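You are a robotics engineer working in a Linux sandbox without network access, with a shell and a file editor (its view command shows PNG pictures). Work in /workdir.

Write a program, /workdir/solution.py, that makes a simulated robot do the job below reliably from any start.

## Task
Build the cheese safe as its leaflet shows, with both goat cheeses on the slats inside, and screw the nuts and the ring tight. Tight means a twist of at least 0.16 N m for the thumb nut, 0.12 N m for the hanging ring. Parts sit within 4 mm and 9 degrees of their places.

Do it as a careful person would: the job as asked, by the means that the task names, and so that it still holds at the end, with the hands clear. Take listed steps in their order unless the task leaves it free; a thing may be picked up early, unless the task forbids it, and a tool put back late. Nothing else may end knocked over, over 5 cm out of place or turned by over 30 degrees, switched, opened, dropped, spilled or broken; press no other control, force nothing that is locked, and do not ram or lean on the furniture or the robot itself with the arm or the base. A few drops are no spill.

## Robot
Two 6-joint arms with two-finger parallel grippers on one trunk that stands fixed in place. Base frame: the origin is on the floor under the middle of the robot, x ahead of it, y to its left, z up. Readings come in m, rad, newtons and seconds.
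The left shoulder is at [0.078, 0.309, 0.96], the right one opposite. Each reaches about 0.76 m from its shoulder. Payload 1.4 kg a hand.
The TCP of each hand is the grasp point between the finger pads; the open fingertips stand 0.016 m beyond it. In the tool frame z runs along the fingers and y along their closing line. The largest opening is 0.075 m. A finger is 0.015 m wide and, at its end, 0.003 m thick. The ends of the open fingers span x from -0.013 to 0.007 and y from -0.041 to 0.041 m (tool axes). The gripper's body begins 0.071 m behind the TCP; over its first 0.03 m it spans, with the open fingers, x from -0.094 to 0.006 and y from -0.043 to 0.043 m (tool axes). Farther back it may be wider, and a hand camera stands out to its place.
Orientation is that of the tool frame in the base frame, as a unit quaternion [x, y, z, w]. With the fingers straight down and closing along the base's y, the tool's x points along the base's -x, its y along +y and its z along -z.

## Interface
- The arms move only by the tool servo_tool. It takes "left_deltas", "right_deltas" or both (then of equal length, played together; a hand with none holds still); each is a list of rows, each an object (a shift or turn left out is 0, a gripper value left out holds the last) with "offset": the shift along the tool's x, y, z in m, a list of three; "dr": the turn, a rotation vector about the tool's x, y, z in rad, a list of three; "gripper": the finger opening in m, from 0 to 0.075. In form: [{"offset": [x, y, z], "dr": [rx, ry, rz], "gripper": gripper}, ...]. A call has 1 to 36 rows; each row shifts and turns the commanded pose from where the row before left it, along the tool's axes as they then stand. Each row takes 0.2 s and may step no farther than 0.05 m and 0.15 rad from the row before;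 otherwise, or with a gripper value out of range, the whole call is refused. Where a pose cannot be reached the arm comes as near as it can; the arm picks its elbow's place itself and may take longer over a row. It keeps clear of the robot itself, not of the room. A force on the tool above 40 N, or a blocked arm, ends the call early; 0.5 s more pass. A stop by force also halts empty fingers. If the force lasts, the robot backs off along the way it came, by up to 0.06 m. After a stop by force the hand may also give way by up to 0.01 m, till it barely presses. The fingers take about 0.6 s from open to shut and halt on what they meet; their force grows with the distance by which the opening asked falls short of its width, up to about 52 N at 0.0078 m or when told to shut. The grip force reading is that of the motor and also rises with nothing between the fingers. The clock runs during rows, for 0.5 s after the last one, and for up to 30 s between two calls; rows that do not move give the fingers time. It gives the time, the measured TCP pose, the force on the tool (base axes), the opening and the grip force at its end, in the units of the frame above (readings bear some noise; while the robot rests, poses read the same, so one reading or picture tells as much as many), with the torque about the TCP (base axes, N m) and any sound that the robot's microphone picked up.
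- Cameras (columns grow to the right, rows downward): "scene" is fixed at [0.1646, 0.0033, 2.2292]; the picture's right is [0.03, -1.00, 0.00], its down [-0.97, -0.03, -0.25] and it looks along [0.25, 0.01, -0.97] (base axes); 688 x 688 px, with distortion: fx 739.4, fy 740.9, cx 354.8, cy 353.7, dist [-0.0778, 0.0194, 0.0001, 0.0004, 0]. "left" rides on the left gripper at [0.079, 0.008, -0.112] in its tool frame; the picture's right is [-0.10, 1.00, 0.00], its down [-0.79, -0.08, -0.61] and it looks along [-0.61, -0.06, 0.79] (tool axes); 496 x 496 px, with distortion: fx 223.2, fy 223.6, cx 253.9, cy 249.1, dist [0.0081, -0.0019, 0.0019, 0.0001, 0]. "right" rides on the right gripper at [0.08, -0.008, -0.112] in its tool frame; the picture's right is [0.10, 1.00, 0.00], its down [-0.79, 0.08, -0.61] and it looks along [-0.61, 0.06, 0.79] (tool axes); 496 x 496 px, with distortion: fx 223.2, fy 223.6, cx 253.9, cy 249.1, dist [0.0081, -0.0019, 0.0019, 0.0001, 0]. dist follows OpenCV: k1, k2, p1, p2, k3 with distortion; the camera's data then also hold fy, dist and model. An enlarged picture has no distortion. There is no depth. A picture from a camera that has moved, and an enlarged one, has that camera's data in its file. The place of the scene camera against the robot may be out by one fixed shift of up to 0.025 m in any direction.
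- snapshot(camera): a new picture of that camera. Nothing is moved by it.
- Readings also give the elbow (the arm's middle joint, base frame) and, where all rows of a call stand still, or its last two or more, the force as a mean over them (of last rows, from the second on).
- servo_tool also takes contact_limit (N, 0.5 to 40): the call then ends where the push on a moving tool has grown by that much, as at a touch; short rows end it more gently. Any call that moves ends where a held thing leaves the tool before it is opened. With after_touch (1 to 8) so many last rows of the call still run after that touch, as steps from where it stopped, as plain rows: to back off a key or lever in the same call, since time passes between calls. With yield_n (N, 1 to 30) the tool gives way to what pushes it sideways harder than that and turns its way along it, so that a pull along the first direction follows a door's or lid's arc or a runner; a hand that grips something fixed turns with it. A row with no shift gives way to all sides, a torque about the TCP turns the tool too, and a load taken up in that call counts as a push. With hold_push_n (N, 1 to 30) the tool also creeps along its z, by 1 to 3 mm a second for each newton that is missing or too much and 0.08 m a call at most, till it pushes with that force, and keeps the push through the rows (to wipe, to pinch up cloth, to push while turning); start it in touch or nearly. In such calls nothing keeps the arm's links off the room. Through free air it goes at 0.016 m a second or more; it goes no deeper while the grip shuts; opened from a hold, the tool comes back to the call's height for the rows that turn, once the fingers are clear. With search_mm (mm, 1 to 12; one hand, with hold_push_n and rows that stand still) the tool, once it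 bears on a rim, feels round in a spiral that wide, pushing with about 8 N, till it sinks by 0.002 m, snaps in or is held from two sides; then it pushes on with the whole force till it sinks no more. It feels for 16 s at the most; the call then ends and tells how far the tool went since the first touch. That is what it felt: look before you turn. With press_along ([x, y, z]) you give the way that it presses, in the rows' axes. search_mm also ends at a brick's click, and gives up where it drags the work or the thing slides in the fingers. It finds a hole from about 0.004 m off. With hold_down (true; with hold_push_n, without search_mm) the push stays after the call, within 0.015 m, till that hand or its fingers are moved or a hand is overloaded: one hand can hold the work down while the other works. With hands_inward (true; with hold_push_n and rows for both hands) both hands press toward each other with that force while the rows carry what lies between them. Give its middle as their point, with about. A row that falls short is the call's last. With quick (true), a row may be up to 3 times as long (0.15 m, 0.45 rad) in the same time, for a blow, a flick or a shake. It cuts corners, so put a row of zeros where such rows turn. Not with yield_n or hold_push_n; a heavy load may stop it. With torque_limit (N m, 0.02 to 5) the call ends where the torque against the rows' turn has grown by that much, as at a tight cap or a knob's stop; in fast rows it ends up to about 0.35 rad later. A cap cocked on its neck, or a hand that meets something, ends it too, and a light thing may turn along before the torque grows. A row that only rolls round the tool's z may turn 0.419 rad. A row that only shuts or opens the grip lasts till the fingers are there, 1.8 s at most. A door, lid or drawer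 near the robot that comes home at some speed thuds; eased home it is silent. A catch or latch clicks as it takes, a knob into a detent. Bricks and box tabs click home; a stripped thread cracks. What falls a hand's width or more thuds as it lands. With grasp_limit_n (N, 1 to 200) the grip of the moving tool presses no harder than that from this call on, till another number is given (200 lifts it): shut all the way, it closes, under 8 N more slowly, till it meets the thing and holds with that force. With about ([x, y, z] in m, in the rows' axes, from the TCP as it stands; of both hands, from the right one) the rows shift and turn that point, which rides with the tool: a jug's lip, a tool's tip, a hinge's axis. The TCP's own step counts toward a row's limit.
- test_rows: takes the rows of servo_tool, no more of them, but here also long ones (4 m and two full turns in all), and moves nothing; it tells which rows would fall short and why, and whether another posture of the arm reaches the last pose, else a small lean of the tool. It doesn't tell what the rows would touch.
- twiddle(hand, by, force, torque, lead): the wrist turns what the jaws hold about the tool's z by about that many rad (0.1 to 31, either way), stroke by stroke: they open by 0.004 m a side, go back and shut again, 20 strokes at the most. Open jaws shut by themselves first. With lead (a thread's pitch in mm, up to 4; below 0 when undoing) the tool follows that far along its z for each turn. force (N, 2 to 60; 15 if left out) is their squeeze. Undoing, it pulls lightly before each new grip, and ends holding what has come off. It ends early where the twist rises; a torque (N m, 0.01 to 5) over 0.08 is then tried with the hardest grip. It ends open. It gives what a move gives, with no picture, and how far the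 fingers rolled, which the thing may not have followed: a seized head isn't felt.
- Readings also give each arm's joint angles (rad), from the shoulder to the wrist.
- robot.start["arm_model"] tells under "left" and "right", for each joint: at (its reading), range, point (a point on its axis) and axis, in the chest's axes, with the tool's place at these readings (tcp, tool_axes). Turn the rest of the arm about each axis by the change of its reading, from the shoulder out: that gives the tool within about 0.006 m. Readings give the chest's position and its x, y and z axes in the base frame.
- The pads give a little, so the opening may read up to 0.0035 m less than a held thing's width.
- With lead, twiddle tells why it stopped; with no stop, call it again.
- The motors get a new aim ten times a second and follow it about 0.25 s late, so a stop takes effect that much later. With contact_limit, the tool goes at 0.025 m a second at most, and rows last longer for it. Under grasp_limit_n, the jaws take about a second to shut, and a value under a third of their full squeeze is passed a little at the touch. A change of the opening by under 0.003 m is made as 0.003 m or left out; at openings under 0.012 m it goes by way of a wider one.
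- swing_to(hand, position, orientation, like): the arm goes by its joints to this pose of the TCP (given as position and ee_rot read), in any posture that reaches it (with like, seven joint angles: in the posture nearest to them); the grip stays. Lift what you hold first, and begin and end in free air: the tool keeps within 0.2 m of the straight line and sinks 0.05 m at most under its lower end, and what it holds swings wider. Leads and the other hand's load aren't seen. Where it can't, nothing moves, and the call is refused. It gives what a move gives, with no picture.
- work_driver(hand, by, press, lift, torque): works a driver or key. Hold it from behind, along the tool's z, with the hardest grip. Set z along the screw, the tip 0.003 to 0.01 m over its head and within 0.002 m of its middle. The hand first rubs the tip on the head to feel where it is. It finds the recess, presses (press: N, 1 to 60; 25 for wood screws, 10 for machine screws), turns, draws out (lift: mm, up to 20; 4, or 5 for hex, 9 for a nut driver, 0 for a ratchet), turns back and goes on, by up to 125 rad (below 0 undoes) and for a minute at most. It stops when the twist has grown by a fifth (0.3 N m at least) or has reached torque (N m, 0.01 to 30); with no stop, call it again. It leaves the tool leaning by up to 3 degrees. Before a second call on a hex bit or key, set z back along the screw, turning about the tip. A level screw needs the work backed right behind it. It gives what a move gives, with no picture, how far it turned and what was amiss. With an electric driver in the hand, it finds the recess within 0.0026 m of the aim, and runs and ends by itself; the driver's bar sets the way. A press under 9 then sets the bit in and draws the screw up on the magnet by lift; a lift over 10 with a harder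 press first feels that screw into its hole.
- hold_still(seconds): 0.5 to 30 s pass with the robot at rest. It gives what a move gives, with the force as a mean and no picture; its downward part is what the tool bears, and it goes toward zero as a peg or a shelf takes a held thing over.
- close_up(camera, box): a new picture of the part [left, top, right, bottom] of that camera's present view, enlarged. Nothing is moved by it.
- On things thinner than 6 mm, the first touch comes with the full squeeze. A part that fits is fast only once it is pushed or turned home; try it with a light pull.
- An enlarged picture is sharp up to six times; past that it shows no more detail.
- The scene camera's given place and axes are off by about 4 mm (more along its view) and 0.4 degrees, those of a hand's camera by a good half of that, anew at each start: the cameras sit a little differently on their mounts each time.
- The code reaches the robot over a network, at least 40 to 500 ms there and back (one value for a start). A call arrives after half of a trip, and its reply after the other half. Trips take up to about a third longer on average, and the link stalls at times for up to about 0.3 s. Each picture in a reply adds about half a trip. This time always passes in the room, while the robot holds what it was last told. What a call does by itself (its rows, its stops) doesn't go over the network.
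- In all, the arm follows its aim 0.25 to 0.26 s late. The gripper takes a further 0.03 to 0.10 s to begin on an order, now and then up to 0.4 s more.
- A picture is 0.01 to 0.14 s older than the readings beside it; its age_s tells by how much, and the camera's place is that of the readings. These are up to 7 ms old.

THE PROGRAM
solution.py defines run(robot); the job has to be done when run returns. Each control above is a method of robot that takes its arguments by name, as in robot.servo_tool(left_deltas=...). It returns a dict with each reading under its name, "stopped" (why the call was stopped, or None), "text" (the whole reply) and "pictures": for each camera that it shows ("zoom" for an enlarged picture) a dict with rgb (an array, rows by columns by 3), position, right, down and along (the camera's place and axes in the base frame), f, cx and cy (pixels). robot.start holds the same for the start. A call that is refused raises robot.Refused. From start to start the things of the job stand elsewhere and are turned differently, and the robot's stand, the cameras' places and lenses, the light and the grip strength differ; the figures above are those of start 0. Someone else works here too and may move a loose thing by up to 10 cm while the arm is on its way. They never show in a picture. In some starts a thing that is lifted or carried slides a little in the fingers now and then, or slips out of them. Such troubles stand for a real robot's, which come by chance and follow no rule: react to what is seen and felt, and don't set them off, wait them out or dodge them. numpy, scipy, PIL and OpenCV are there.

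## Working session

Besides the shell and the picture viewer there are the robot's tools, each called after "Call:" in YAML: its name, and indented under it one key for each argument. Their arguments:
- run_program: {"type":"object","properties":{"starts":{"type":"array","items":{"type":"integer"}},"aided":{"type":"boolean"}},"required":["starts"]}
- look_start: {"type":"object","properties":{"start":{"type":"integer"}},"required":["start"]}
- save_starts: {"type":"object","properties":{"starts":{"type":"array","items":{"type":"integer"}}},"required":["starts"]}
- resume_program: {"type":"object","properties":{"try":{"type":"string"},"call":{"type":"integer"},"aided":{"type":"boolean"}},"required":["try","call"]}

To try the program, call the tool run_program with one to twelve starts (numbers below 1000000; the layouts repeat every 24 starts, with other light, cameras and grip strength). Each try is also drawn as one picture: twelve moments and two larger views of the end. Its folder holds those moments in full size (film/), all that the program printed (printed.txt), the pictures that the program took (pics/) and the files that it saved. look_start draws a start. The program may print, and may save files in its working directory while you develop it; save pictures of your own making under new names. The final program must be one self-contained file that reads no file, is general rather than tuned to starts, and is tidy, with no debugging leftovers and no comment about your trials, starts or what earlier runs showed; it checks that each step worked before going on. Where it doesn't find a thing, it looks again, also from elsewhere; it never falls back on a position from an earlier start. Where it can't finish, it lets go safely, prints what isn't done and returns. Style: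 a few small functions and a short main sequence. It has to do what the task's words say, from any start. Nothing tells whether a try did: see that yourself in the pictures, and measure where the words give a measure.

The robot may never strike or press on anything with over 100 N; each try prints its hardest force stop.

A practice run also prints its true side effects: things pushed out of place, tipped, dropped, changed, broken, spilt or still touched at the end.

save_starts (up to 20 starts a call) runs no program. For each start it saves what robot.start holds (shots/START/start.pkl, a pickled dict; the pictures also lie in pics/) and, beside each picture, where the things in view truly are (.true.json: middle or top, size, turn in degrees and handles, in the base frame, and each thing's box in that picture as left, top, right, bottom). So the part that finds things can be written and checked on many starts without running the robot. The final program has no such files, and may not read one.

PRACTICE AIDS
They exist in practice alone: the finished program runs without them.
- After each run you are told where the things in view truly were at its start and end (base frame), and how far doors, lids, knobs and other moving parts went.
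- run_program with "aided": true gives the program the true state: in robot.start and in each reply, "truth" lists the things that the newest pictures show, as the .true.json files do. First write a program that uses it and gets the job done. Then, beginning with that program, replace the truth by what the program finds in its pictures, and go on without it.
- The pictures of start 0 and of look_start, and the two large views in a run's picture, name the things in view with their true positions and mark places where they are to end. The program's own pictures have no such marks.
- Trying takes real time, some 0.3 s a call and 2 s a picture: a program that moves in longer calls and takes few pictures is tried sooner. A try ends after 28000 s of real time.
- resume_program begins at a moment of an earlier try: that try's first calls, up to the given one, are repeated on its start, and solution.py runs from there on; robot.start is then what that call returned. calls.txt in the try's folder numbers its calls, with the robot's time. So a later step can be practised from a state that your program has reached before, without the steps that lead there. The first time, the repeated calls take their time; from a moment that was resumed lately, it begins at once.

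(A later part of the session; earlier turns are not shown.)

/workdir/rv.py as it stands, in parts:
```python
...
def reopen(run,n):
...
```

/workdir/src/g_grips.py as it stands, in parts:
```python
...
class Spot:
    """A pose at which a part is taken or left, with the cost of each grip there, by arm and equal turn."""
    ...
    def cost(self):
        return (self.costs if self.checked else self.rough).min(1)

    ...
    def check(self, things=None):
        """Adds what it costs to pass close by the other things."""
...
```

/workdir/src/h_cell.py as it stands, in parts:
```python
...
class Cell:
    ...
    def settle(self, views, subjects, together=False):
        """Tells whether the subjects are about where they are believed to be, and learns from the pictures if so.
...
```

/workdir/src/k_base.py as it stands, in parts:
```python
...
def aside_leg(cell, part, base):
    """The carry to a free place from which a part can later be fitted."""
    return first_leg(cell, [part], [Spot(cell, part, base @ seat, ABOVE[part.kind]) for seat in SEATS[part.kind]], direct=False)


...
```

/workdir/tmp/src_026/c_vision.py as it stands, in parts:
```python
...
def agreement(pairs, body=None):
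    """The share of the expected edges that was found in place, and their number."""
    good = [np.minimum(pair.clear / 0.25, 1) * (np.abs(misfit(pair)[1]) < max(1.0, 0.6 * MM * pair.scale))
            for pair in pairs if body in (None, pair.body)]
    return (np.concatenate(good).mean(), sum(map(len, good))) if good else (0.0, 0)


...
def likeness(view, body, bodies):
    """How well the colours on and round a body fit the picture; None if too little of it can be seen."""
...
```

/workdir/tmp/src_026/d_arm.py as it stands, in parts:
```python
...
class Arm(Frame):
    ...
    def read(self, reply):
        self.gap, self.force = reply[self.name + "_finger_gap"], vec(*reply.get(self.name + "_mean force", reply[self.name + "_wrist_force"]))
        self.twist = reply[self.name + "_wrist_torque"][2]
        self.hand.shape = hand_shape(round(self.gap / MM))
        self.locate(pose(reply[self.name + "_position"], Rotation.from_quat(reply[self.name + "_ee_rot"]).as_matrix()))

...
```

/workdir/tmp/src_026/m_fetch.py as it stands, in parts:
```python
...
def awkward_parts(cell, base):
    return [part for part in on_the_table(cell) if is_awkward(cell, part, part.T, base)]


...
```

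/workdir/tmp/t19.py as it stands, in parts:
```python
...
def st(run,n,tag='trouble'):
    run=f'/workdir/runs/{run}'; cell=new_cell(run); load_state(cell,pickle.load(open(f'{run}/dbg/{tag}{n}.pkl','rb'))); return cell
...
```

```bash
cd /workdir && ctx(){ awk -v a=$2 -v b=$3 '$1>=a && $1<=b' runs/026_start$1/log.txt | cut -c1-150; echo ------; }; ctx 72 559 576 | grep -v " look"; ctx 72 621 670 | grep -v " look"; cat dbg.sh; ./dbg.sh 026_start72 2 515 518 561 585 607 620
```

```text
559 t1311 r1572 sent r8 F[-1 -1  1] g5.3 
561 t1311 r1574 lowered panel 0.05 [-0.4  0.7  2.1  0.2  0.  -0.6] [-0.8 -0.8  1. ]
562 t1316 r1577 sent r8 F[-11  -6  17] g5.3 
564 t1316 r1581 lowered panel -0.001 [ 2.3  1.  15.5 -0.1 -1.1  0.1] [-11.   -6.2  17.1]
565 t1320 r1583 sent r4 F[-1  0 -2] g5.3 
567 t1320 r1589 shifted panel
567 t1320 r1589 line up [ 0.   1.2  4.6  0.7 -0.5  0.2]
568 t1326 r1592 sent r3 F[ 2  3 -1] g5.3 
570 t1326 r1596 line up [ 0.9  0.3  0.6 -0.4 -0.3  0.3]
571 t1332 r1601 sent r16 F[-7 -5 15] g5.3 
573 t1332 r1604 lowered panel -0.001 [ 3.7 -0.2 18.   0.8 -1.4  0.5] [-7.  -5.4 15.2]
574 t1336 r1607 sent r4 F[ 2  1 -3] g5.3 
576 t1336 r1649 relocated panel 1.48 1.45 0.875 0.858 0.825 0.846 0.595 0.659 0.606 0.634 0.616 0.635 0.517 0.515 0.668 0.507 0.62 0.523 1.24 1.11 1.2
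576 t1336 r1649 line up [-0.5  1.4  2.1  0.  -0.7  1.2]
------
621 t1498 r1903 sent r8 F[ 0  0 -2] g5.3 
623 t1498 r1930 relocated panel 1.69 1.64 1.68 1.14 1.69 1.06 1.04 0.937 0.776 0.716 0.953 1.01 0.733 0.683 1.12 1.03 0.884 0.529 1.69 1.16 1.68 1.29 
624 t1528 r1943 sent l27 F[0 1 1] g37.1 
625 t1533 r1945 sent r18 F[-3  0  1] g5.3 
636 t1546 r1966 sent r3 F[-3  1  0] g5.3 
637 t1547 r1967 sent r3 F[-2  1  0] g5.3 
638 t1549 r1968 sent r3 F[-3  1  0] g5.3 
638 t1549 r1968 held leg panel right 0.5 False 0
639 t1553 r1970 sent r14 F[-3  0  1] g5.3 
642 t1559 r1975 sent r16 F[-1  0 -1] g5.3 
644 t1559 r1977 lowered panel 0.008 [-2.4 -0.8 -2.7 -0.2  0.6  0.1] [-0.8  0.3 -1.1]
645 t1562 r1978 sent r3 F[-1  0  2] g5.3 
646 t1563 r1979 sent r1 F[-2  0  2] g17.1 
647 t1565 r1979 sent r4 F[ 2  0 -2] g17.1 
648 t1565 r1980 step build ['panel']
648 t1565 r1980 leg panel right True 1.6 pitch 31 30
649 t1569 r1981 sent r9 F[-4  0  0] g21.3 
650 t1569 r1983 shifted panel
650 t1569 r1983 line up [ 0.2 -0.   1.6 -1.1  0.4 -1.4]
651 t1572 r1984 sent r5 F[-3  0  1] g21.3 
652 t1572 r1985 line up [-1.4  1.2  1.4 -0.3 -0.2 -0.3]
653 t1575 r1986 sent r2 F[1 1 1] g5.3 
654 t1576 r1987 sent r5 F[ 1  0 -1] g5.3 
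655 t1581 r1989 sent r18 F[-1  0  0] g5.3 
656 t1586 r1992 sent l20 F[ 1 -1  0] g37.1 
658 t1586 r1997 line up [ 1.2 -2.5  1.   0.  -0.6 -0.1]
659 t1592 r1999 sent r4 F[2 2 0] g5.3 
661 t1592 r2002 line up [ 2.2 -0.4  3.   0.1 -0.4 -0. ]
662 t1596 r2003 sent r3 F[ 0  1 -1] g5.3 
664 t1596 r2006 line up [ 1.1 -0.3  1.8 -0.  -0.2 -0. ]
665 t1602 r2009 sent r16 F[-2 -1  5] g5.3 
667 t1602 r2012 lowered panel 0.094 [-0.1  1.5  7.7  0.4 -0.7  0.3] [-2.5 -1.5  4.6]
668 t1606 r2013 sent r3 F[-3 -3 -2] g5.3 
670 t1606 r2016 line up [ 0.4  0.8 -0.1  0.3  0.1  0.1]
------
#!/bin/bash
# dbg.sh run cols n1 n2 ... -> tmp/a.png from overlay jpgs
cd /workdir; python3 - "$@" <<'P'
import sys,cv2,numpy as np,glob
run,cols=sys.argv[1],int(sys.argv[2]); T=[]
for n in sys.argv[3:]:
    r=run
    if ':' in n: r,n=n.split(':')
    im=cv2.imread(f'runs/{r}/dbg/{int(n.rstrip("w")):04d}{"w"*n.endswith("w")}.jpg')
    for k in range(im.shape[1]//496):
        t=im[:,k*496:k*496+496].copy(); cv2.putText(t,n,(5,22),0,.7,(0,255,255),2); T.append(t)
T+=[T[0]*0]*(-len(T)%cols)
cv2.imwrite('tmp/a.png',np.vstack([np.hstack(T[i:i+cols]) for i in range(0,len(T),cols)]))
P
```

View /workdir/tmp/a.png

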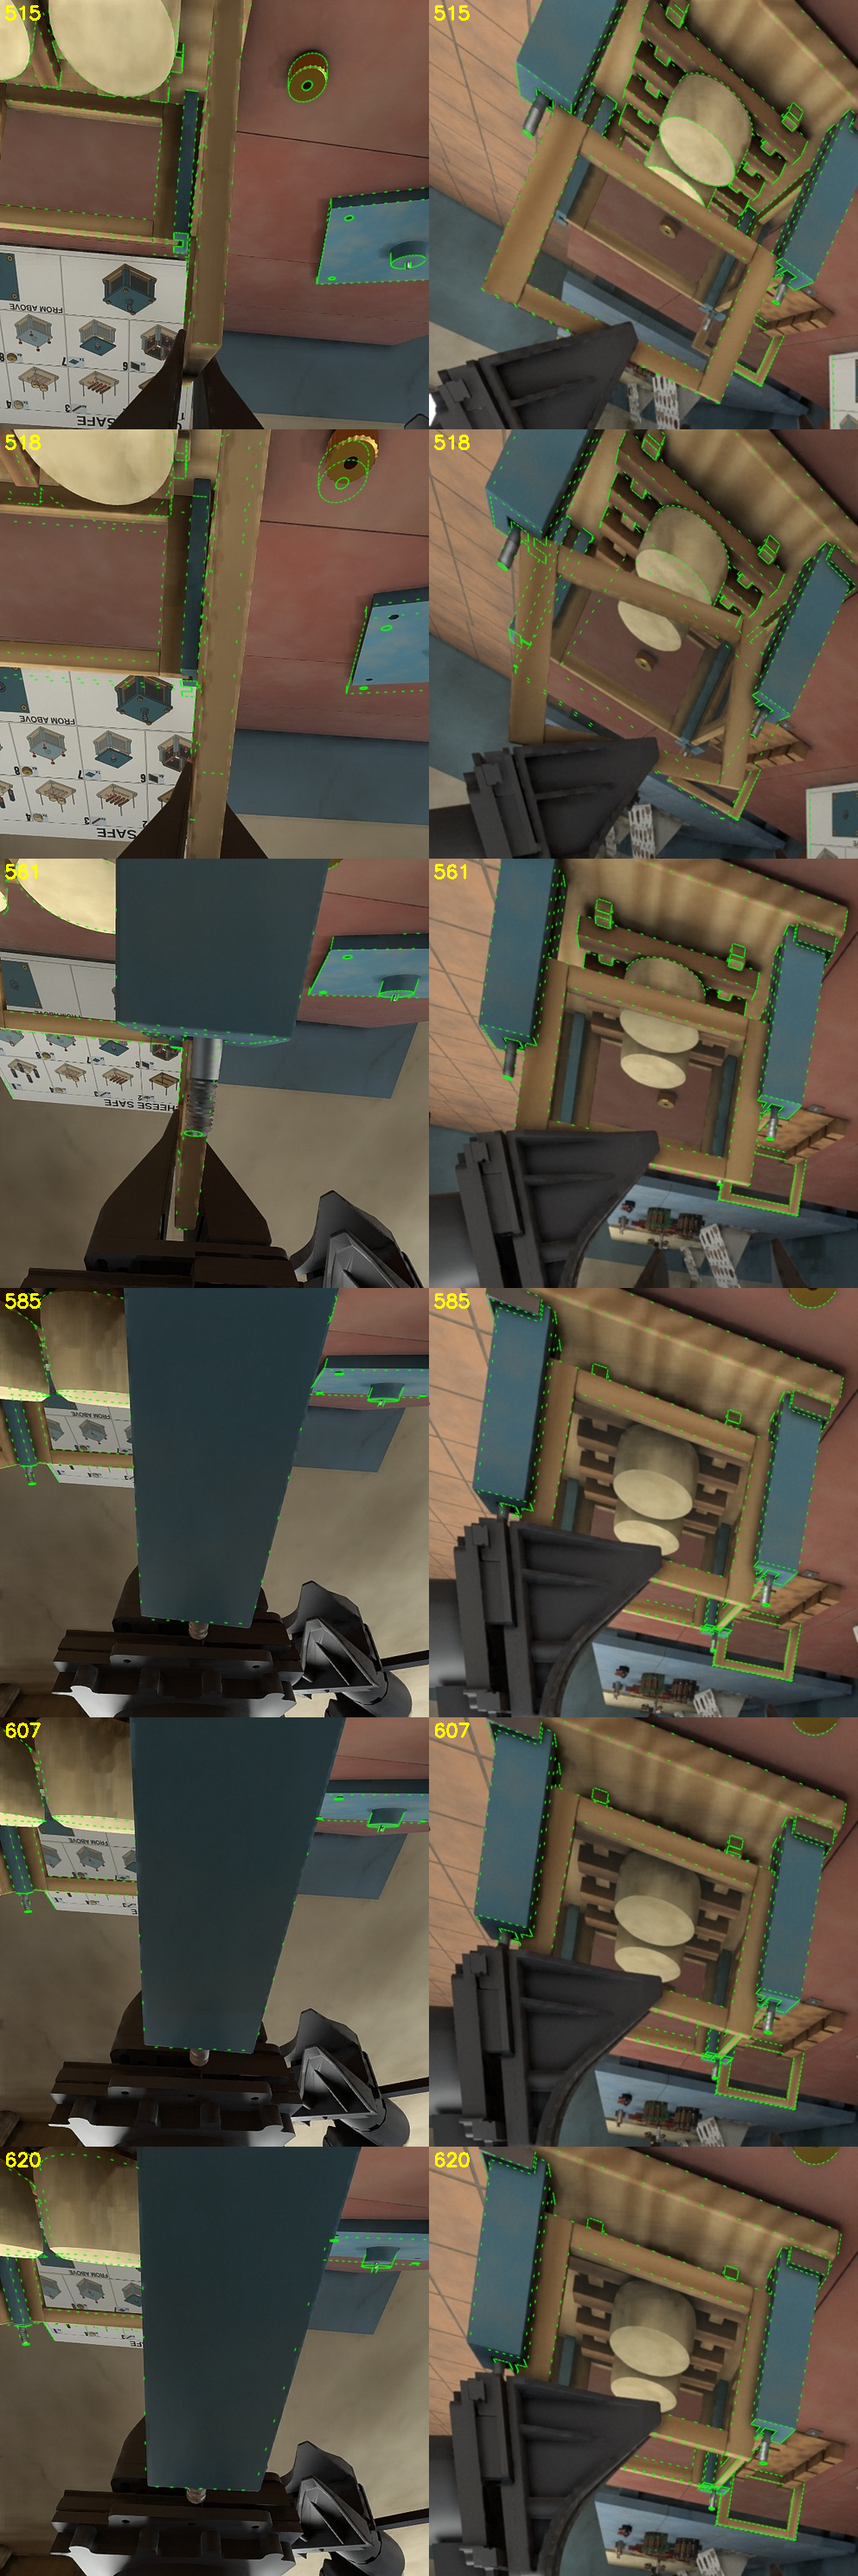

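```bash
cd /workdir && cat > tmp/t33.py <<'EOF'
import glob,re,sys,numpy as np
kind,low=sys.argv[1:3]
out=[]
for f in sorted(glob.glob('/workdir/runs/0[2-9][0-9]_start*/log.txt')):
    if int(f.split('/')[-2][:3])<21: continue
    L=[l for l in open(f) if ' lowered ' in l or ' trouble ' in l]
    for a,b in zip(L,L[1:]):
        if f'lowered {kind} {low} ' in a:
            v=[float(x) for x in re.findall(r'-?\d+\.?\d*(?:e-?\d+)?',a.split(low+' ')[1])]
            out.append((v[2],v[4],v[3],v[8],f.split('/')[-2],a.split()[0],' '.join(b.split()[3:])[:70]))
for o in sorted(out)[-int(sys.argv[3]):]: print(*o)
print(len(out),np.percentile([o[0] for o in out],[0,10,50,75,90]))
EOF
python3 tmp/t33.py panel 0.094 26; python3 tmp/t33.py post 0.113 16;  python3 tmp/t33.py post 0.004 16; python3 tmp/t33.py roof 0.013 8; cat tmp/p1.txt tmp/p2.txt | grep -v "^leg"
```

```text
0.5 -0.2 -0.2 0.2 025_start69 561 lowered panel 0.05 [-0.8 -0.2 1. -0.3 -0. 0.2] [-0.1 -0. 1. ]
0.5 0.1 0.1 -0.6 025_start65 507 lowered panel 0.05 [-0.6 0. 2. 0.1 0.2 -0.1] [-0. -0.4 0.9]
0.5 0.4 -0.2 -0.8 026_start72 673 lowered panel 0.05 [-0. -2.4 2.4 -0.4 0.2 -0.4] [ 0.1 -0. 1. ]
0.6 -0.2 0.5 -0.1 026_start77 444 lowered panel 0.05 [-0.1 -0.3 0.8 0.4 -0.3 -0.1] [-0.8 -0.5 0.9]
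0.6 -0.1 0.0 -1.0 026_start77 478 lowered panel 0.05 [ 0.2 -0.6 -0.1 -0.1 -0.1 0. ] [-2.2 -1.7 0.3]
0.6 -0.1 -0.0 0.3 021_start27 539 lowered panel 0.05 [-0.9 -0.7 1.1 -0.2 0.1 -0. ] [1.1 0.7 1. ]
0.6 0.2 -0.1 0.2 026_start88 445 lowered panel 0.05 [-2. -0.4 2.3 -0.1 0.2 0. ] [-0.2 -0.1 1. ]
0.7 -0.2 -0.3 -1.0 026_start88 534 lowered panel 0.05 [-0.6 1.3 0.1 -0.1 0.2 0.4] [0.7 0.7 0.6]
0.7 -0.1 -0.2 -0.2 026_start81 790 lowered panel 0.05 [-1.4 -1.3 1. -0.1 0.1 0.4] [-0.1 -0.2 0.6]
0.7 0.1 0.0 -0.6 026_start73 380 lowered panel 0.05 [-0.4 -0.9 0.5 0.1 0.1 -0.1] [ 0. -0.6 0.8]
0.8 -0.0 0.2 -0.1 026_start72 558 lowered panel 0.05 [-0.4 0.7 2.1 0.2 0. -0.6] [-0.8 -0.8 1. ]
0.8 0.1 -0.3 -1.4 025_start71 513 lowered panel 0.05 [-0.7 0.5 -2.8 0.1 0.1 -0.1] [2. 0.1 0.6]
0.9 -0.3 -0.2 0.8 021_start30 541 lowered panel 0.05 [-1.7 0.8 -0.9 -0. 0. -0.4] [-0.7 0. 0.5]
1.1 -0.1 0.4 -0.9 026_start81 753 lowered panel 0.05 [-0.2 -0.2 0.5 0.4 0.1 -0.3] [0.1 0.7 0.9]
1.2 0.3 -0.1 -1.1 021_start30 570 lowered panel 0.05 [-1.6 0.3 3.5 0. 0.4 -0.2] [0.1 0.1 0.9]
1.3 -0.1 -0.3 -0.6 026_start72 446 lowered panel 0.05 [-2.1 -0. 0.9 -0.2 -0.1 0.2] [3.1 0.5 0.7]
1.5 -0.5 -0.2 2.3 024_start48 554 lowered panel 0.05 [29.8 -0.7 12.8 -0.8 -5.7 0.7] [4.8 1.9 5.9]
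1.5 -0.4 -0.1 -0.3 021_start27 572 lowered panel 0.05 [-0.9 -1.5 1. -0.2 -0.1 -0.2] [-2.1 -1.3 -0.1]
1.5 -0.3 0.3 0.3 026_start87 553 lowered panel 0.05 [-0.5 -0.9 -0.2 0.1 -0.1 0.2] [0.3 0. 0.8]
1.5 -0.0 -0.4 -0.9 026_start74 492 lowered panel 0.05 [-2.1 0. -0.3 -0.2 0.2 -0. ] [-0.1 -0.1 1.2]
1.8 0.4 -0.2 -0.1 021_start27 510 lowered panel 0.05 [-0.3 -0.1 0.4 -0.1 0.3 0.1] [0.1 0.1 0.7]
2.3 -0.1 -0.0 -0.2 021_start30 606 lowered panel 0.05 [-1. -0. 1.6 0. -0.1 -0.2] [-0.3 0.2 1.3]
4.7 1.4 0.3 3.2 026_start72 515 trouble Failed('the panel is not where it should be')
5.1 1.8 -0.4 4.2 025_start69 454 lowered panel 0.094 [-2. 0.4 -0.8 -0.1 -0.1 0.5] [4.5 0.6 0.3]
5.8 -3.6 0.2 4.2 024_start48 541 lowered panel 0.094 [ 2.2 0.4 1.5 -0.2 -0.5 -0.1] [ 0.8 -0.3 2.3]
7.7 -0.7 0.4 4.6 026_start72 667 lowered panel 0.094 [-0.2 -2.2 0.5 -0.2 0.4 -0. ] [-1.1 -0.7 -0.8]
65 [-2.4  -1.16  0.1   0.7   1.5 ]
6.4 0.7 0.1 5.6 021_start30 421 lowered post 0.113 [ 0.8 -1.7 6.4 0.1 0.6 -0.1] [ 0.6 -0.8 10.5]
6.5 -0.2 0.3 9.0 024_start60 356 lowered post 0.113 [-1.8 0.3 6.6 0.2 0.1 -0. ] [-2.6 -3.9 10.9]
6.5 0.2 -0.4 9.4 024_start55 350 trouble Failed('the post does not go in')
6.5 0.3 -0.2 10.1 024_start55 328 lowered post 0.113 [ 1.2 0.5 6.6 -0. 0.5 0.2] [-0.2 0.5 8.6]
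6.5 0.5 0.0 9.2 024_start55 322 lowered post 0.113 [ 1. 0.2 6.5 -0.2 0.3 -0.1] [ 0. 0.7 10.1]
6.6 0.1 0.2 10.9 024_start60 362 lowered post 0.113 [ 0. -1.1 -0.7 -0.1 -0.3 0.2] [1.3 1. 0.2]
6.6 0.4 0.0 7.9 024_start55 316 lowered post 0.113 [1.5 1.4 6.5 0. 0.5 0.1] [-1.4 -0.5 9.2]
6.6 0.5 -0.0 8.6 024_start55 337 lowered post 0.113 [ 1. -0.3 6.5 -0.4 0.2 0.3] [-0.7 -0.2 9.4]
6.6 0.7 -0.2 7.8 024_start55 379 lowered post 0.113 [1.3 0.7 6.4 0.2 0.5 0.1] [-5. -2.7 7. ]
6.7 0.4 0.0 5.2 021_start30 408 lowered post 0.113 [-0. -1.7 6.4 0.1 0.7 -0. ] [-3.2 -2.4 5.6]
6.8 0.1 0.0 7.4 026_start88 360 lowered post 0.113 [-0.3 1.7 -0.5 0.2 -0.4 0.6] [0.6 0.6 0.5]
6.9 0.0 1.0 9.2 021_start30 490 lowered post 0.113 [-0.9 0.8 -1.8 0.1 -0. 0.1] [ 3. -0.1 0.6]
6.9 0.4 1.6 0.8 021_start26 367 lowered post 0.113 [-0.3 -0.6 1.8 0.6 -0.1 -0. ] [1. 0.1 0.2]
7.1 0.3 0.2 10.1 026_start81 554 lowered post 0.113 [-0.8 0.4 -2.6 -0. -0.4 0.2] [ 2.2 -1.2 0.6]
7.4 0.4 -0.0 9.8 024_start60 437 lowered post 0.113 [ 0.6 -0.8 -1.3 0.1 -0.3 0.7] [3.6 4.3 1.5]
7.4 0.7 -0.1 5.2 024_start60 428 lowered post 0.113 [ 0.3 -1.7 7.4 -0. 0.4 -0. ] [1.2 0.4 9.8]
88 [-3.1   -0.96   0.55   2.125  6.6  ]
0.1 -0.1 0.1 -0.9 026_start73 323 lowered post -0.001 [ 0.5 -0. 1.5 0.1 -0.1 -0.3] [-0.7 -0.4 3.6]
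0.1 0.0 0.0 -0.3 026_start81 635 lowered post -0.001 [ 0.6 0.5 1.3 0.1 0.2 -0.1] [ 0.2 -0. 1.9]
0.1 0.1 -0.4 -0.8 026_start74 460 lowered post -0.001 [0.1 0.9 2.1 0.2 0.3 0. ] [0.2 0.1 1.1]
0.1 0.1 0.0 -0.2 026_start72 380 lowered post -0.001 [-0.5 0.6 1.5 0.2 -0. -0.1] [1. 0.7 5. ]
0.2 -0.2 -0.0 -0.3 025_start65 332 lowered post -0.001 [-0.7 0.4 1.1 0.1 -0.3 0.1] [0.3 0.3 2.3]
0.2 -0.0 -0.2 -0.5 021_start30 327 lowered post -0.001 [-0.8 0.6 1.7 -0.2 0.1 0.1] [0.6 0.1 1. ]
0.2 -0.0 -0.0 -0.5 021_start30 502 lowered post -0.001 [-0.6 -0.8 1.4 -0. -0.3 -0.2] [-0.1 -0.1 0.9]
0.2 0.1 -0.0 -0.2 021_start27 407 lowered post -0.001 [-0.2 0.5 1.2 -0. 0.2 0.2] [1.9 1.2 3.3]
0.2 0.2 -0.1 -0.1 024_start55 403 lowered post -0.001 [ 0.6 0. 1.5 -0.1 0.1 -0.4] [ 0.1 -0.2 3.9]
0.2 0.4 -0.0 -0.5 026_start81 667 lowered post -0.001 [-0.3 0.6 1.7 -0.1 0.3 0.2] [0.6 1.1 1. ]
0.3 -0.1 0.0 0.1 025_start69 347 lowered post -0.001 [ 0.7 -0.6 2. 0. -0.1 0.2] [ 0.3 -0.1 0.6]
0.3 0.2 -0.0 -0.2 026_start72 298 lowered post -0.001 [-0.4 0.5 2.3 0. 0.1 -0.1] [ 0.1 -0. 0.8]
0.3 0.3 0.1 -0.7 025_start69 384 lowered post -0.001 [-0.2 -0.8 1.6 0.2 -0.2 -0.4] [0.3 0.3 4.7]
0.6 -0.3 -0.4 -0.0 021_start26 319 lowered post -0.001 [-0.2 0.6 1.6 0. -0.4 0.2] [-5.9 0.2 2.8]
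0.6 -0.2 -0.0 -0.1 024_start55 465 lowered post -0.001 [-0.6 0.3 1.2 -0.2 -0.3 0.3] [-0.7 1.1 0.9]
0.8 0.4 0.0 -0.3 021_start26 462 lowered post -0.001 [-1.1 0.8 2.2 0.5 0.2 0.1] [-0.7 -0.1 3.3]
68 [-3.2   -1.53  -0.35   0.025  0.2  ]
-2.6 0.2 0.4 -1.9 021_start27 638 lowered roof -0.001 [-0.4 -0.1 2. 0.4 0. -0.4] [0.1 0.1 0.3]
-2.3 -4.8 -0.4 -2.5 025_start71 633 lowered roof -0.001 [0. 0.8 1.5 0.1 0. 0.2] [-2.6 -2.2 5.5]
-2.3 -0.3 0.6 -2.5 026_start81 828 lowered roof -0.001 [ 0.5 0.2 1.6 0. -0.1 0.1] [ 0.7 -0.4 1.7]
-1.9 0.2 0.3 -2.2 026_start88 596 lowered roof -0.001 [ 1.4 0.8 1.8 -0.1 0.2 0.1] [-1.4 1.3 -0.8]
-1.7 1.0 -1.0 -2.3 026_start74 622 lowered roof -0.001 [ 0.6 0.3 1.7 0.1 -0. -0.4] [ 0.2 -0.9 4.5]
-0.4 0.4 -0.6 -2.0 026_start73 473 lowered roof -0.001 [-0.2 -0.3 1.6 -0.2 0.2 0.2] [ 0.4 -0.8 4. ]
0.8 0.6 0.6 -1.4 025_start69 601 lowered roof -0.001 [-0. 0.6 1.9 0.3 -0.1 -0.2] [ 1.8 -1.8 2.4]
6.9 -0.1 -0.0 9.5 024_start60 606 lowered roof 0.013 [-0.1 0.3 -3. -0.2 0. 0.2] [ 1.5 -1.3 -1.9]
15 [-4.2  -3.28 -2.6  -1.8   0.32]
23 121s base 0.42,-0.20->0.41,-0.20 miss[] fetch slat 0.28,-0.07:rake9.8 [-16.  44.   0.] fetch nut 0.17,-0.05:rake6.6 [ 30. -36.   0.] sl:1133 ch:11 po:0000 pa:1000 ro:0 nu:2312 ri:--0
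0 51s base 0.62,-0.05->0.47,-0.05 miss[] aside:c aside:r fetch post 0.80,-0.42:rough4.6 sl:1112 ch:11 po:0-000 pa:0000 ro:0 nu:3313 ri:5
1 35s base 0.42,-0.20->0.41,-0.20 miss['post', 'post', 'post', 'nut', 'nut'] sl:1234 ch:00 po:-0 pa:1000 ro:0 nu:33 ri:-0
2 49s base 0.62,-0.00->0.47,-0.00 miss[] aside:c aside:p aside:n sl:1111 ch:11 po:0-00-0 pa:1000 ro:0 nu:3313 ri:5
3 47s base 0.57,-0.10->0.42,-0.10 miss['nut'] aside:c aside:n sl:1122 ch:01 po:010-0 pa:0000 ro:0 nu:232 ri:-0
4 58s base 0.57,-0.05->0.42,-0.05 miss[] aside:c aside:n aside:n sl:1111 ch:01 po:000-0 pa:0000 ro:0 nu:2312 ri:-0
5 55s base 0.62,-0.10->0.47,-0.10 miss[] aside:c aside:p aside:n sl:1223 ch:01 po:0-002 pa:1000 ro:0 nu:3312 ri:-5
6 51s base 0.62,-0.10->0.47,-0.10 miss[] aside:c aside:c sl:1223 ch:01 po:020-0 pa:1000 ro:0 nu:3312 ri:-0
7 58s base 0.57,-0.15->0.42,-0.15 miss[] aside:c aside:p aside:p aside:n fetch post 0.69,-0.56:rough0.6 sl:112-1 ch:11 po:010-0 pa:0000 ro:0 nu:2311 ri:-0
8 70s base 0.57,-0.05->0.42,-0.05 miss[] aside:c aside:p fetch post 0.63,-0.19:grip0.2 sl:1111 ch:01 po:0200 pa:0000 ro:0 nu:2323 ri:-5
9 60s base 0.57,-0.10->0.42,-0.10 miss['nut'] aside:n fetch nut 0.77,-0.11:NONE(9) sl:1122 ch:11 po:0000 pa:0000 ro:0 nu:23 [FAIL 0.77,-0.11 r0.74]  ri:6
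10 57s base 0.57,-0.10->0.42,-0.10 miss[] aside:c aside:p aside:n aside:n sl:1122 ch:01 po:0203 pa:0000 ro:0 nu:2312 ri:-6
11 52s base 0.57,-0.00->0.42,-0.00 miss[] aside:c aside:n sl:1111 ch:00 po:01-0-0 pa:0000 ro:0 nu:3312 ri:5
12 57s base 0.57,0.05->0.42,0.05 miss[] aside:c aside:n aside:n fetch nut 0.70,0.08:rake8.7 [13. 76.  0.] sl:1111 ch:01 po:0-001 pa:0000 ro:0 nu:2314 ri:5
13 54s base 0.57,-0.05->0.42,-0.05 miss[] aside:c aside:n aside:r sl:1111 ch:01 po:020-0 pa:0000 ro:0 nu:2312 ri:0
14 56s base 0.57,-0.10->0.42,-0.10 miss[] aside:c aside:p aside:p sl:1122 ch:11 po:0000 pa:0000 ro:0 nu:2334 ri:-6
15 58s base 0.57,-0.15->0.42,-0.15 miss[] aside:c aside:n aside:n aside:n aside:n sl:1223 ch:01 po:010-0 pa:0000 ro:0 nu:2312 ri:-0
16 59s base 0.57,-0.05->0.42,-0.05 miss[] aside:p aside:n aside:r sl:1112 ch:01 po:0003 pa:0000 ro:0 nu:2313 ri:0
17 62s base 0.57,-0.05->0.42,-0.05 miss[] aside:c aside:n aside:n aside:n fetch post 0.72,-0.38:rough1.0 sl:1111 ch:01 po:0200 pa:0000 ro:0 nu:2312 ri:-5
18 55s base 0.57,-0.15->0.42,-0.15 miss[] aside:c aside:p aside:n aside:n aside:n sl:122-1 ch:11 po:0000 pa:0000 ro:0 nu:2311 ri:-5
19 51s base 0.62,-0.00->0.47,-0.00 miss[] aside:c aside:p aside:n aside:n aside:r sl:115-1 ch:11 po:0103 pa:1000 ro:0 nu:3313 ri:0
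20 55s base 0.57,-0.15->0.42,-0.15 miss[] aside:c aside:n aside:n sl:122-3 ch:01 po:010-0 pa:0000 ro:0 nu:2311 ri:-0
21 80s base 0.57,-0.05->0.42,-0.05 miss[] aside:n fetch post 0.72,-0.14:rough0.5 fetch post 0.75,-0.07:grip3.0 sl:1111 ch:01 po:020-0 pa:0000 ro:0 nu:2323 ri:5
22 57s base 0.57,-0.15->0.42,-0.15 miss[] aside:p aside:n sl:122-2 ch:01 po:0100 pa:0000 ro:0 nu:2323 ri:-5
```

```bash
cd /workdir && export OMP_NUM_THREADS=1 OPENBLAS_NUM_THREADS=1; grep -E " (leg|step|trouble) " runs/026_start95/log.txt | head -12; cat tmp/t19.py; cat > tmp/t34.py <<'EOF'
__name__='x'; exec(open('/workdir/tmp/t19.py').read())
np.set_printoptions(precision=2)
for n in (42,92,105):
    cell=st('026_start95',n,'step'); print(n,cell.base.p)
    for part in awkward_parts(cell,cell.base.T):
        t=time.time(); leg=aside_leg(cell,part,cell.base.T); print(part.kind,part.p,Spot(cell,part,part.T).check().cost.min(1),leg and leg.cost,time.time()-t)
EOF
python3 tmp/t34.py
```

```text
42 t88 r127 step first_survey ['slat']
42 t88 r127 step surveyed []
42 t88 r127 step bring_base ['slat']
42 t88 r156 leg slat left True 10.2 pitch 30 30
57 t147 r215 held leg slat left 1.4 False 0
92 t209 r295 step fetch_awkward ['slat']
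92 t209 r314 leg slat right False 1.9 pitch 7 8
105 t242 r341 step fetch_awkward ['slat']
105 t242 r349 leg nut left False 4.8 pitch 43 41
119 t269 r362 trouble Failed('the fingers missed the nut')
216 t433 r624 step fetch_awkward ['slat']
216 t433 r624 step laid out [ 413.4 -203.7  740. ]
exec(open('/workdir/rv.py').read())
def st(run,n,tag='trouble'):
    run=f'/workdir/runs/{run}'; cell=new_cell(run); load_state(cell,pickle.load(open(f'{run}/dbg/{tag}{n}.pkl','rb'))); return cell
def show(cell): print('edge %.3f'%cell.edge,' '.join('%s(%.2f,%.2f)'%(b.kind,*b.p[:2]) for b in cell.things if b.kind!='panel'),'missing',[b.kind for b in missing(cell)])
if __name__=='__main__':
  cell=st('022_start31',161); show(cell); goal=work_place(cell,cell.base.p[1])
  for arm in cell.arms:
        rod = max(CORNERS, key=lambda corner: cell.base.T[:3, :3] @ corner @ (-1, arm.side, 0)) * 78.1 * MM + 0.112 * EZ
        tools = np.array([heading_pose(carry(cell.base.T, rod), -arm.side * heading * DEG, pitch * DEG) @ pose(-6 * MM * EZ) for heading in range(25, 80, 8) for pitch in range(0, 60, 6)])
        holds = inverse(cell.base.T) @ tools
        ways = arm.posture(np.array([shifted(tools, HOVER * EZ), tools, goal @ holds]))
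        ok=leeway(ways).min(0)>.0225; print(arm.name,ok.sum())
        for b in cell.things+[cell.chest]:
            if b is cell.base: continue
            c=np.minimum(*[clearance(arm,p,[b],hand_shape(25)) for p in ways[1:]])
            if (c[ok]<.001).any(): print('  ',b.kind,b.p[:2].round(2).tolist(),(c[ok]<.001).sum())
  cell=st('022_start47',93); show(cell); print(cell.base.p*1e3,[(b.kind,(b.p[:2]*1e3).tolist()) for b in in_the_way(cell,work_place(cell,cell.base.p[1]))])
42 [ 0.41 -0.2   0.74]
slat [ 0.28 -0.08  0.74] [inf inf] None 0.6552460193634033
92 [ 0.42 -0.2   0.74]
nut [ 0.17 -0.06  0.74] [inf inf] None 1.3867013454437256
105 [ 0.41 -0.2   0.74]
nut [ 0.17 -0.06  0.74] [inf inf] None 1.7651569843292236
```

```bash
cd /workdir && ctx(){ awk -v a=$2 -v b=$3 '$1>=a && $1<=b' runs/026_start$1/log.txt | cut -c1-130 | awk '!/ look / || ++c[$1]<=2' | head -${4:-14}; echo ------; }; ctx 73 624 645 20; ctx 81 147 152; ctx 81 300 308; ctx 87 152 170; ctx 88 544 560; ctx 74 265 280; ctx 74 829 845; ctx 74 987 1003; ctx 77 622 640
```

```text
624 t1424 r1890 look r nut 1.66 base 1.12
624 t1424 r1890 line up [ 0.2 -0.7  0.8 -0.3  0.2 -0.2]
625 t1426 r1891 sent r1 F[-1  0  0] g23.1 
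626 t1434 r1899 sent r35 F[-2 -1  0] g23.0 
626 t1434 r1899 stroke nut 10 225 twist 0.04 height 4.46 turns 2.25 
627 t1442 r1902 sent r36 F[2 1 0] g37.0 
628 t1442 r1903 look r nut 1.65 base 0.86
628 t1442 r1904 look r nut 1.64 base 0.84
629 t1442 r1905 look r nut 1.64 base 0.81
629 t1442 r1907 look r nut 1.63 base 0.78
629 t1442 r1907 trouble Failed('the nut is not where it should be')
630 t1446 r1907 sent r1 F[0 0 0] g49.0 
631 t1448 r1908 sent r8 F[ 0 -1 -1] g49.0 
632 t1456 r1911 sent r35 F[-1 -1  1] g49.0 
633 t1456 r1913 look s base 1.52 roof 1.75 post 1.78 post -1.00 post 1.42 cheese -1.00 slat -1.00 slat -1.00
634 t1456 r1915 look s nut 1.59
635 t1456 r1916 look s nut 1.64
635 t1456 r1917 look s nut 1.60
636 t1456 r1918 look s nut -1.00
637 t1456 r1919 look s ring 1.55
------
147 t178 r340 look s panel 1.71
147 t178 r340 look s panel 1.71
147 t178 r341 leg cheese left False 0.9 pitch 0 0
148 t237 r343 sent l26 F[ 0 -1  0] g71.4 
149 t237 r344 look l cheese 0.10
149 t237 r345 look l cheese 0.14
150 t237 r346 look l cheese 0.10
150 t237 r347 look l cheese 0.14
150 t237 r347 trouble Failed('the cheese is not where it should be')
151 t244 r349 sent l26 F[0 0 0] g71.4 
152 t244 r351 look s base 1.55
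------
301 t497 r642 look r+s slat 1.62 nut 1.60
301 t497 r644 look r+s slat 1.65 nut 1.60
301 t497 r646 line up [ 5.1  0.3 -5.4  0.  -0.7  0.3]
302 t501 r647 sent r3 F[-2 -1  1] g10.9 
304 t501 r649 look r+s slat 1.60 nut 1.64
304 t501 r649 line up [ 2.3  1.5 -0.6  0.3 -0.2  0.4]
305 t503 r649 sent r3 F[-2  0  1] g10.9 
307 t503 r651 look r+s slat 1.47 nut 1.62
307 t503 r653 look r+s slat 1.57 nut 1.63
307 t503 r653 shifted slat
307 t503 r653 line up [ 1.8 -0.2  0.3  0.9  0.   0.3]
307 t503 r653 trouble Failed('the right arm does not reach that far')
308 t506 r655 sent r8 F[-1  0 -2] g10.9 
------
152 t317 r312 sent l38 F[ 0  0 -1] g22.7 
153 t321 r313 sent r15 F[-5 -4  0] g27.3 
154 t321 r314 look r slat 0.11
154 t321 r315 look r slat 0.63
155 t321 r316 look r slat 0.11
155 t321 r316 look r slat 0.59
155 t321 r316 trouble Failed('the slat is not where it should be')
156 t330 r319 sent r39 F[ 0 -3  3] g27.3 
157 t332 r319 sent r39 F[ 0 -2  2] g27.3 
158 t332 r322 look s base 1.68 slat 1.53
159 t332 r323 look s roof 1.80
160 t332 r324 look s post 1.85
161 t332 r325 look s post 1.73
162 t332 r327 look s post 1.76
------
544 t961 r1232 sent r29 F[ 0  2 -2] g17.0 
545 t966 r1233 sent l20 F[-3  1  0] g51.2 
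546 t966 r1234 look l roof 0.26
546 t966 r1235 look l roof 0.56
547 t966 r1236 look l roof 0.26
547 t966 r1236 look l roof 0.59
547 t966 r1236 trouble Failed('the roof is not where it should be')
548 t974 r1238 sent l31 F[0 2 2] g51.2 
549 t974 r1242 look s base 1.65 post 1.42 post 1.73 post 1.68 cheese 1.68 cheese 1.52 slat -1.00 slat 1.56
549 t974 r1242 gone roof [627.6 199.6 739.9]
550 t974 r1243 look s nut 1.60
551 t974 r1245 look s nut -1.00
552 t974 r1246 look s ring 1.80
553 t974 r1247 look s nut 1.57
------
266 t600 r769 look l+r cheese 1.11 base 1.33
268 t600 r773 look l+r cheese 1.07 base 1.32
268 t600 r773 trouble Failed('the cheese is not where it should be')
269 t605 r774 sent l3 F[ 0  1 -3] g54.5 
271 t605 r777 look l+s cheese 0.85
271 t605 r779 look l+s cheese 1.23
271 t605 r826 relocated cheese 0.715 1.23 0.619 0.898 0.833 1.03 0 0.764 0.434 0.617 0.751 0.821 0.646 0.649 0.842 0.583 0.646 0.4
272 t635 r837 sent l15 F[-2  0  0] g54.5 
273 t642 r840 sent r28 F[ 0  2 -2] g22.3 
274 t642 r843 look s base 1.55 cheese 1.54 slat 1.74 slat 1.58 slat 1.75 slat 1.57
275 t642 r844 look s roof 1.74
276 t642 r846 look s post 1.87
277 t642 r847 look s post 1.84
277 t642 r848 look s post 1.85
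------
829 t1856 r2070 sent r1 F[1 0 0] g23.0 
830 t1861 r2075 sent r23 F[-3 -3  1] g23.0 
830 t1861 r2075 stroke nut 10 142 twist 0.02 height 3.13 turns 3.9 
831 t1867 r2077 sent r24 F[-4  0  0] g37.0 
832 t1867 r2079 look r nut 1.65 base 0.85
833 t1867 r2080 look r nut 1.66 base 0.90
833 t1867 r2080 trouble Failed('the nut is not where it should be')
834 t1870 r2080 sent r1 F[1 0 0] g49.0 
835 t1872 r2081 sent r8 F[1 0 0] g49.0 
836 t1879 r2083 sent r30 F[-1 -2  2] g49.0 
837 t1879 r2085 look s base 1.49 roof 1.62 post -1.00 post -1.00 post 1.68 post 1.78 cheese -1.00 cheese -1.00
838 t1879 r2086 look s nut 1.63
838 t1879 r2086 look s nut 1.66
839 t1879 r2087 look s nut 1.54
------
987 t2313 r2447 sent r20 F[0 0 1] g38.6 
988 t2313 r2448 look r nut 1.27
988 t2313 r2449 look r nut 1.37
988 t2313 r2449 shifted nut
988 t2313 r2449 line up [ 1.2 -1.6  1.7  0.4  0.   0.5]
989 t2316 r2450 sent r5 F[-2  0  1] g38.6 
990 t2316 r2450 look r nut 0.75
990 t2316 r2451 look r nut 0.76
991 t2316 r2452 look r nut 0.85
991 t2316 r2452 look r nut 0.84
991 t2316 r2452 trouble Failed('the nut is not where it should be')
992 t2319 r2453 sent r1 F[-1  0  1] g50.6 
993 t2320 r2454 sent r5 F[ 0  0 -2] g50.6 
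994 t2327 r2455 sent r27 F[ 0  0 -1] g50.6 
------
622 t1396 r1497 sent r25 F[-1  0  0] g37.4 
623 t1396 r1499 look r nut 1.69 base 0.94
623 t1396 r1499 line up [-1.6  1.1  1.2 -0.7 -0.6 -0.1]
624 t1399 r1499 sent r3 F[-3  0 -1] g37.4 
625 t1399 r1501 look r nut 1.67 base 0.85
626 t1399 r1503 look r nut 1.69 base 0.85
626 t1399 r1503 trouble Failed('the nut is not where it should be')
627 t1402 r1503 sent r1 F[2 0 0] g49.3 
628 t1405 r1504 sent r8 F[ 0  0 -1] g49.3 
629 t1411 r1506 sent r27 F[-1  0  0] g49.3 
630 t1411 r1509 look s base 1.18 roof 1.66 post -1.00 post -1.00 post -1.00 cheese -1.00 cheese -1.00 slat -1.00
631 t1411 r1511 look s nut 1.69
632 t1411 r1512 look s nut 1.51
632 t1411 r1513 look s nut 1.40
------
```

```bash
cd /workdir && ./dbg.sh 026_start73 4 629 026_start74:833 026_start77:626 026_start74:991 026_start74:268 026_start74:266; grep -E "^26[0-8] " runs/026_start74/log.txt | cut -c1-120
```

```text
260 t564 r759 look l+r cheese 1.15 base 1.32
260 t564 r759 line up [ 1.   5.2  3.4  0.3 -1.2  0.2]
261 t598 r760 sent l3 F[0 0 0] g54.5 
263 t598 r764 look l+r cheese 1.19 base 1.31
263 t598 r764 line up [ 1.2  2.9  4.3 -0.2 -0.1  0.2]
264 t600 r765 sent l3 F[-1  1  0] g54.5 
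266 t600 r769 look l+r cheese 1.11 base 1.33
268 t600 r773 look l+r cheese 1.07 base 1.32
268 t600 r773 trouble Failed('the cheese is not where it should be')
```

View /workdir/tmp/a.png

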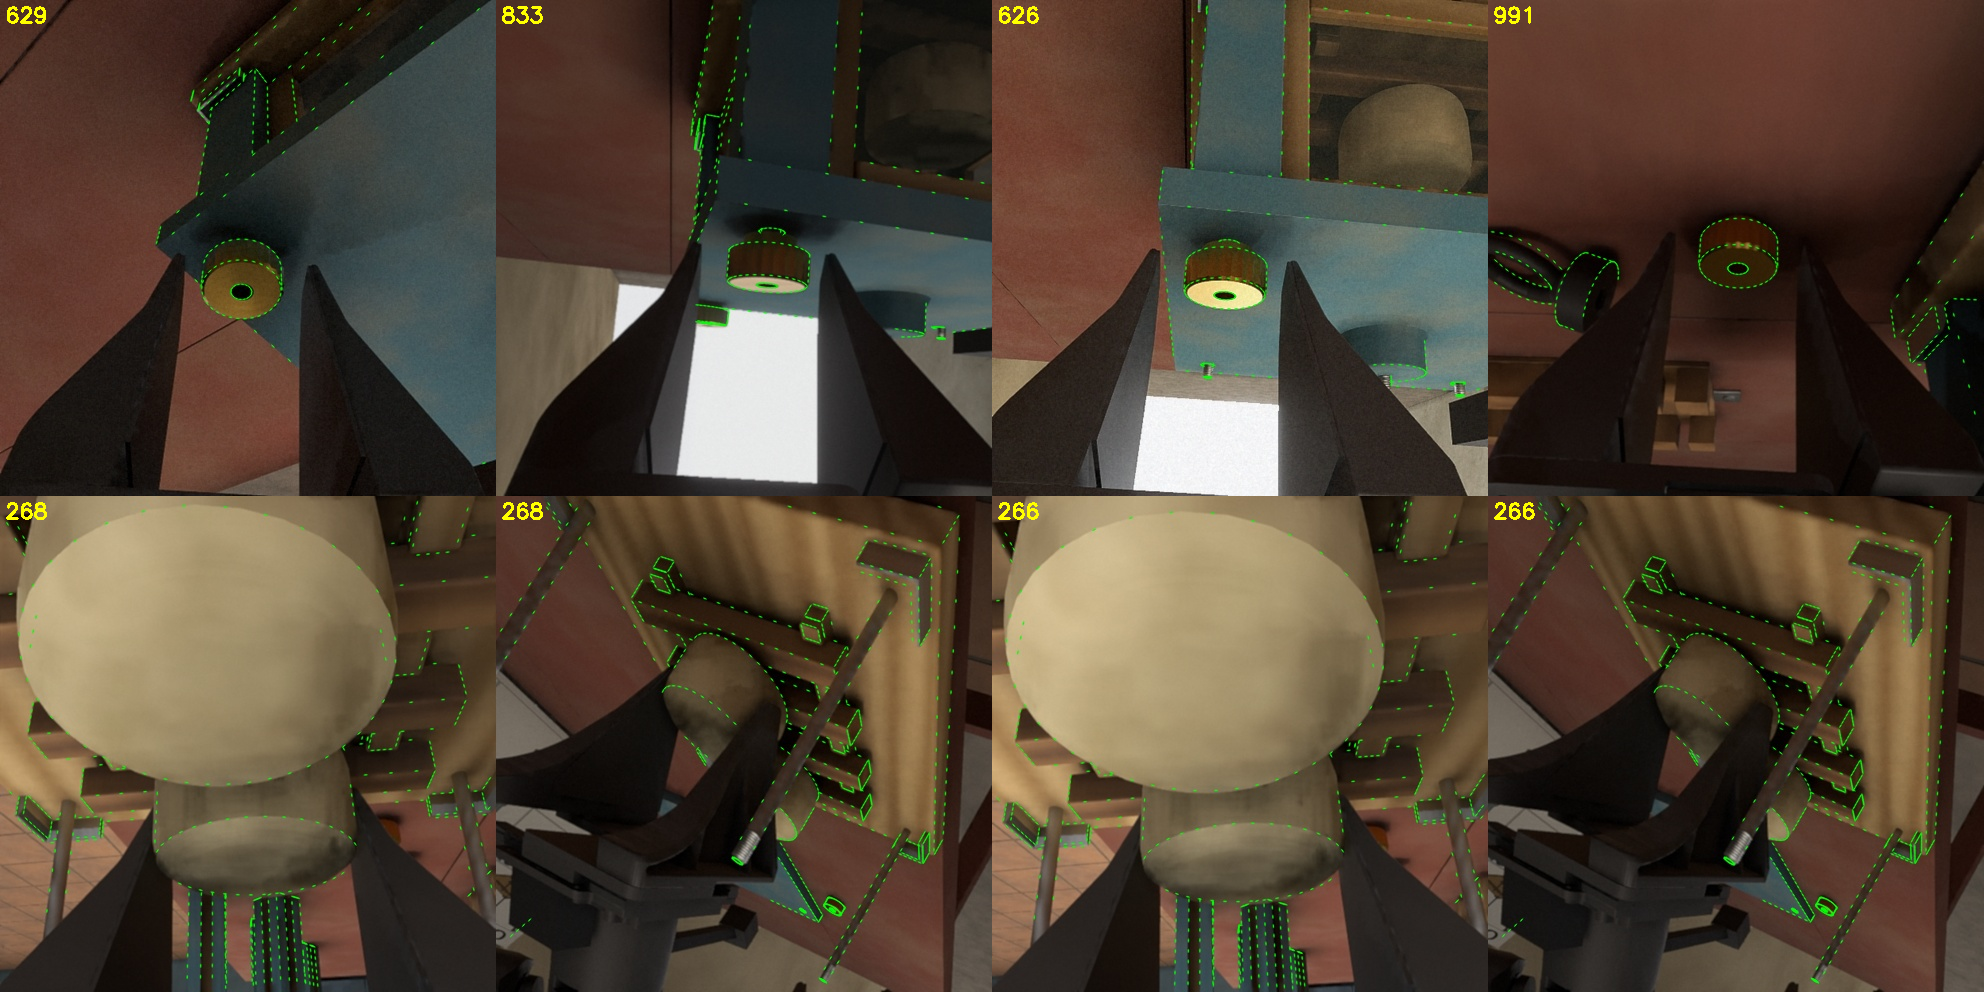

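```bash
cd /workdir && export OMP_NUM_THREADS=1 OPENBLAS_NUM_THREADS=1; cat > tmp/t35.py <<'EOF'
__name__='x'; exec(open('/workdir/rv.py').read())
import sys
def merit(pairs, views, body, bodies):
    share, count = agreement(pairs, body)
    likes = [like for view in views if (like := likeness(view, body, bodies)) is not None]
    print('   %s %.2f n%d %s'%(body.kind,share,count,np.round(likes,2).tolist()),end='')
    return share + max(likes) if likes and count >= 10 else None
for a in sys.argv[1:]:
    r,n=a.split(':'); cell,views,subjects=reopen(r,int(n)); print(a,end=''); cell.settle(views,subjects); print()
EOF
python3 tmp/t35.py 026_start73:629 026_start74:833 026_start77:626 026_start74:991 026_start74:990 026_start74:268 026_start81:150 026_start87:155 026_start88:547 026_start72:518 026_start95:115
```

```text
026_start73:629   nut 0.77 n71 [0.87]   base 0.40 n48 [0.41]   nut 0.79 n71 [0.87]   base 0.35 n48 [0.41]
026_start74:833   nut 0.82 n68 [0.84]   base 0.55 n73 [0.35]
026_start77:626   nut 0.82 n72 [0.87]   base 0.32 n46 [0.53]
026_start74:991   nut 0.69 n72 [0.16]   nut 0.68 n72 [0.16]
026_start74:990   nut 0.65 n72 [0.11]   nut 0.66 n72 [0.11]
026_start74:268   cheese 0.52 n80 [0.55, 0.45]   base 0.60 n530 [0.72, 0.69]
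026_start81:150   cheese 0.03 n53 [0.07]   cheese 0.06 n48 [0.07]
026_start87:155   slat 0.01 n72 [0.1]   slat 0.25 n71 [0.27]
026_start88:547   roof 0.03 n153 [0.24]   roof 0.18 n221 [0.45]
026_start72:518   panel 0.40 n178 [0.58, 0.64]   base 0.49 n231 [0.64, 0.73]   panel 0.43 n176 [0.6, 0.66]   base 0.51 n232 [0.64, 0.73]   panel 0.36 n188 [0.63, 0.62]   base 0.47 n219 [0.7, 0.74]
026_start95:115   nut 0.79 n57 [0.19]   nut 0.77 n58 [0.19]
```

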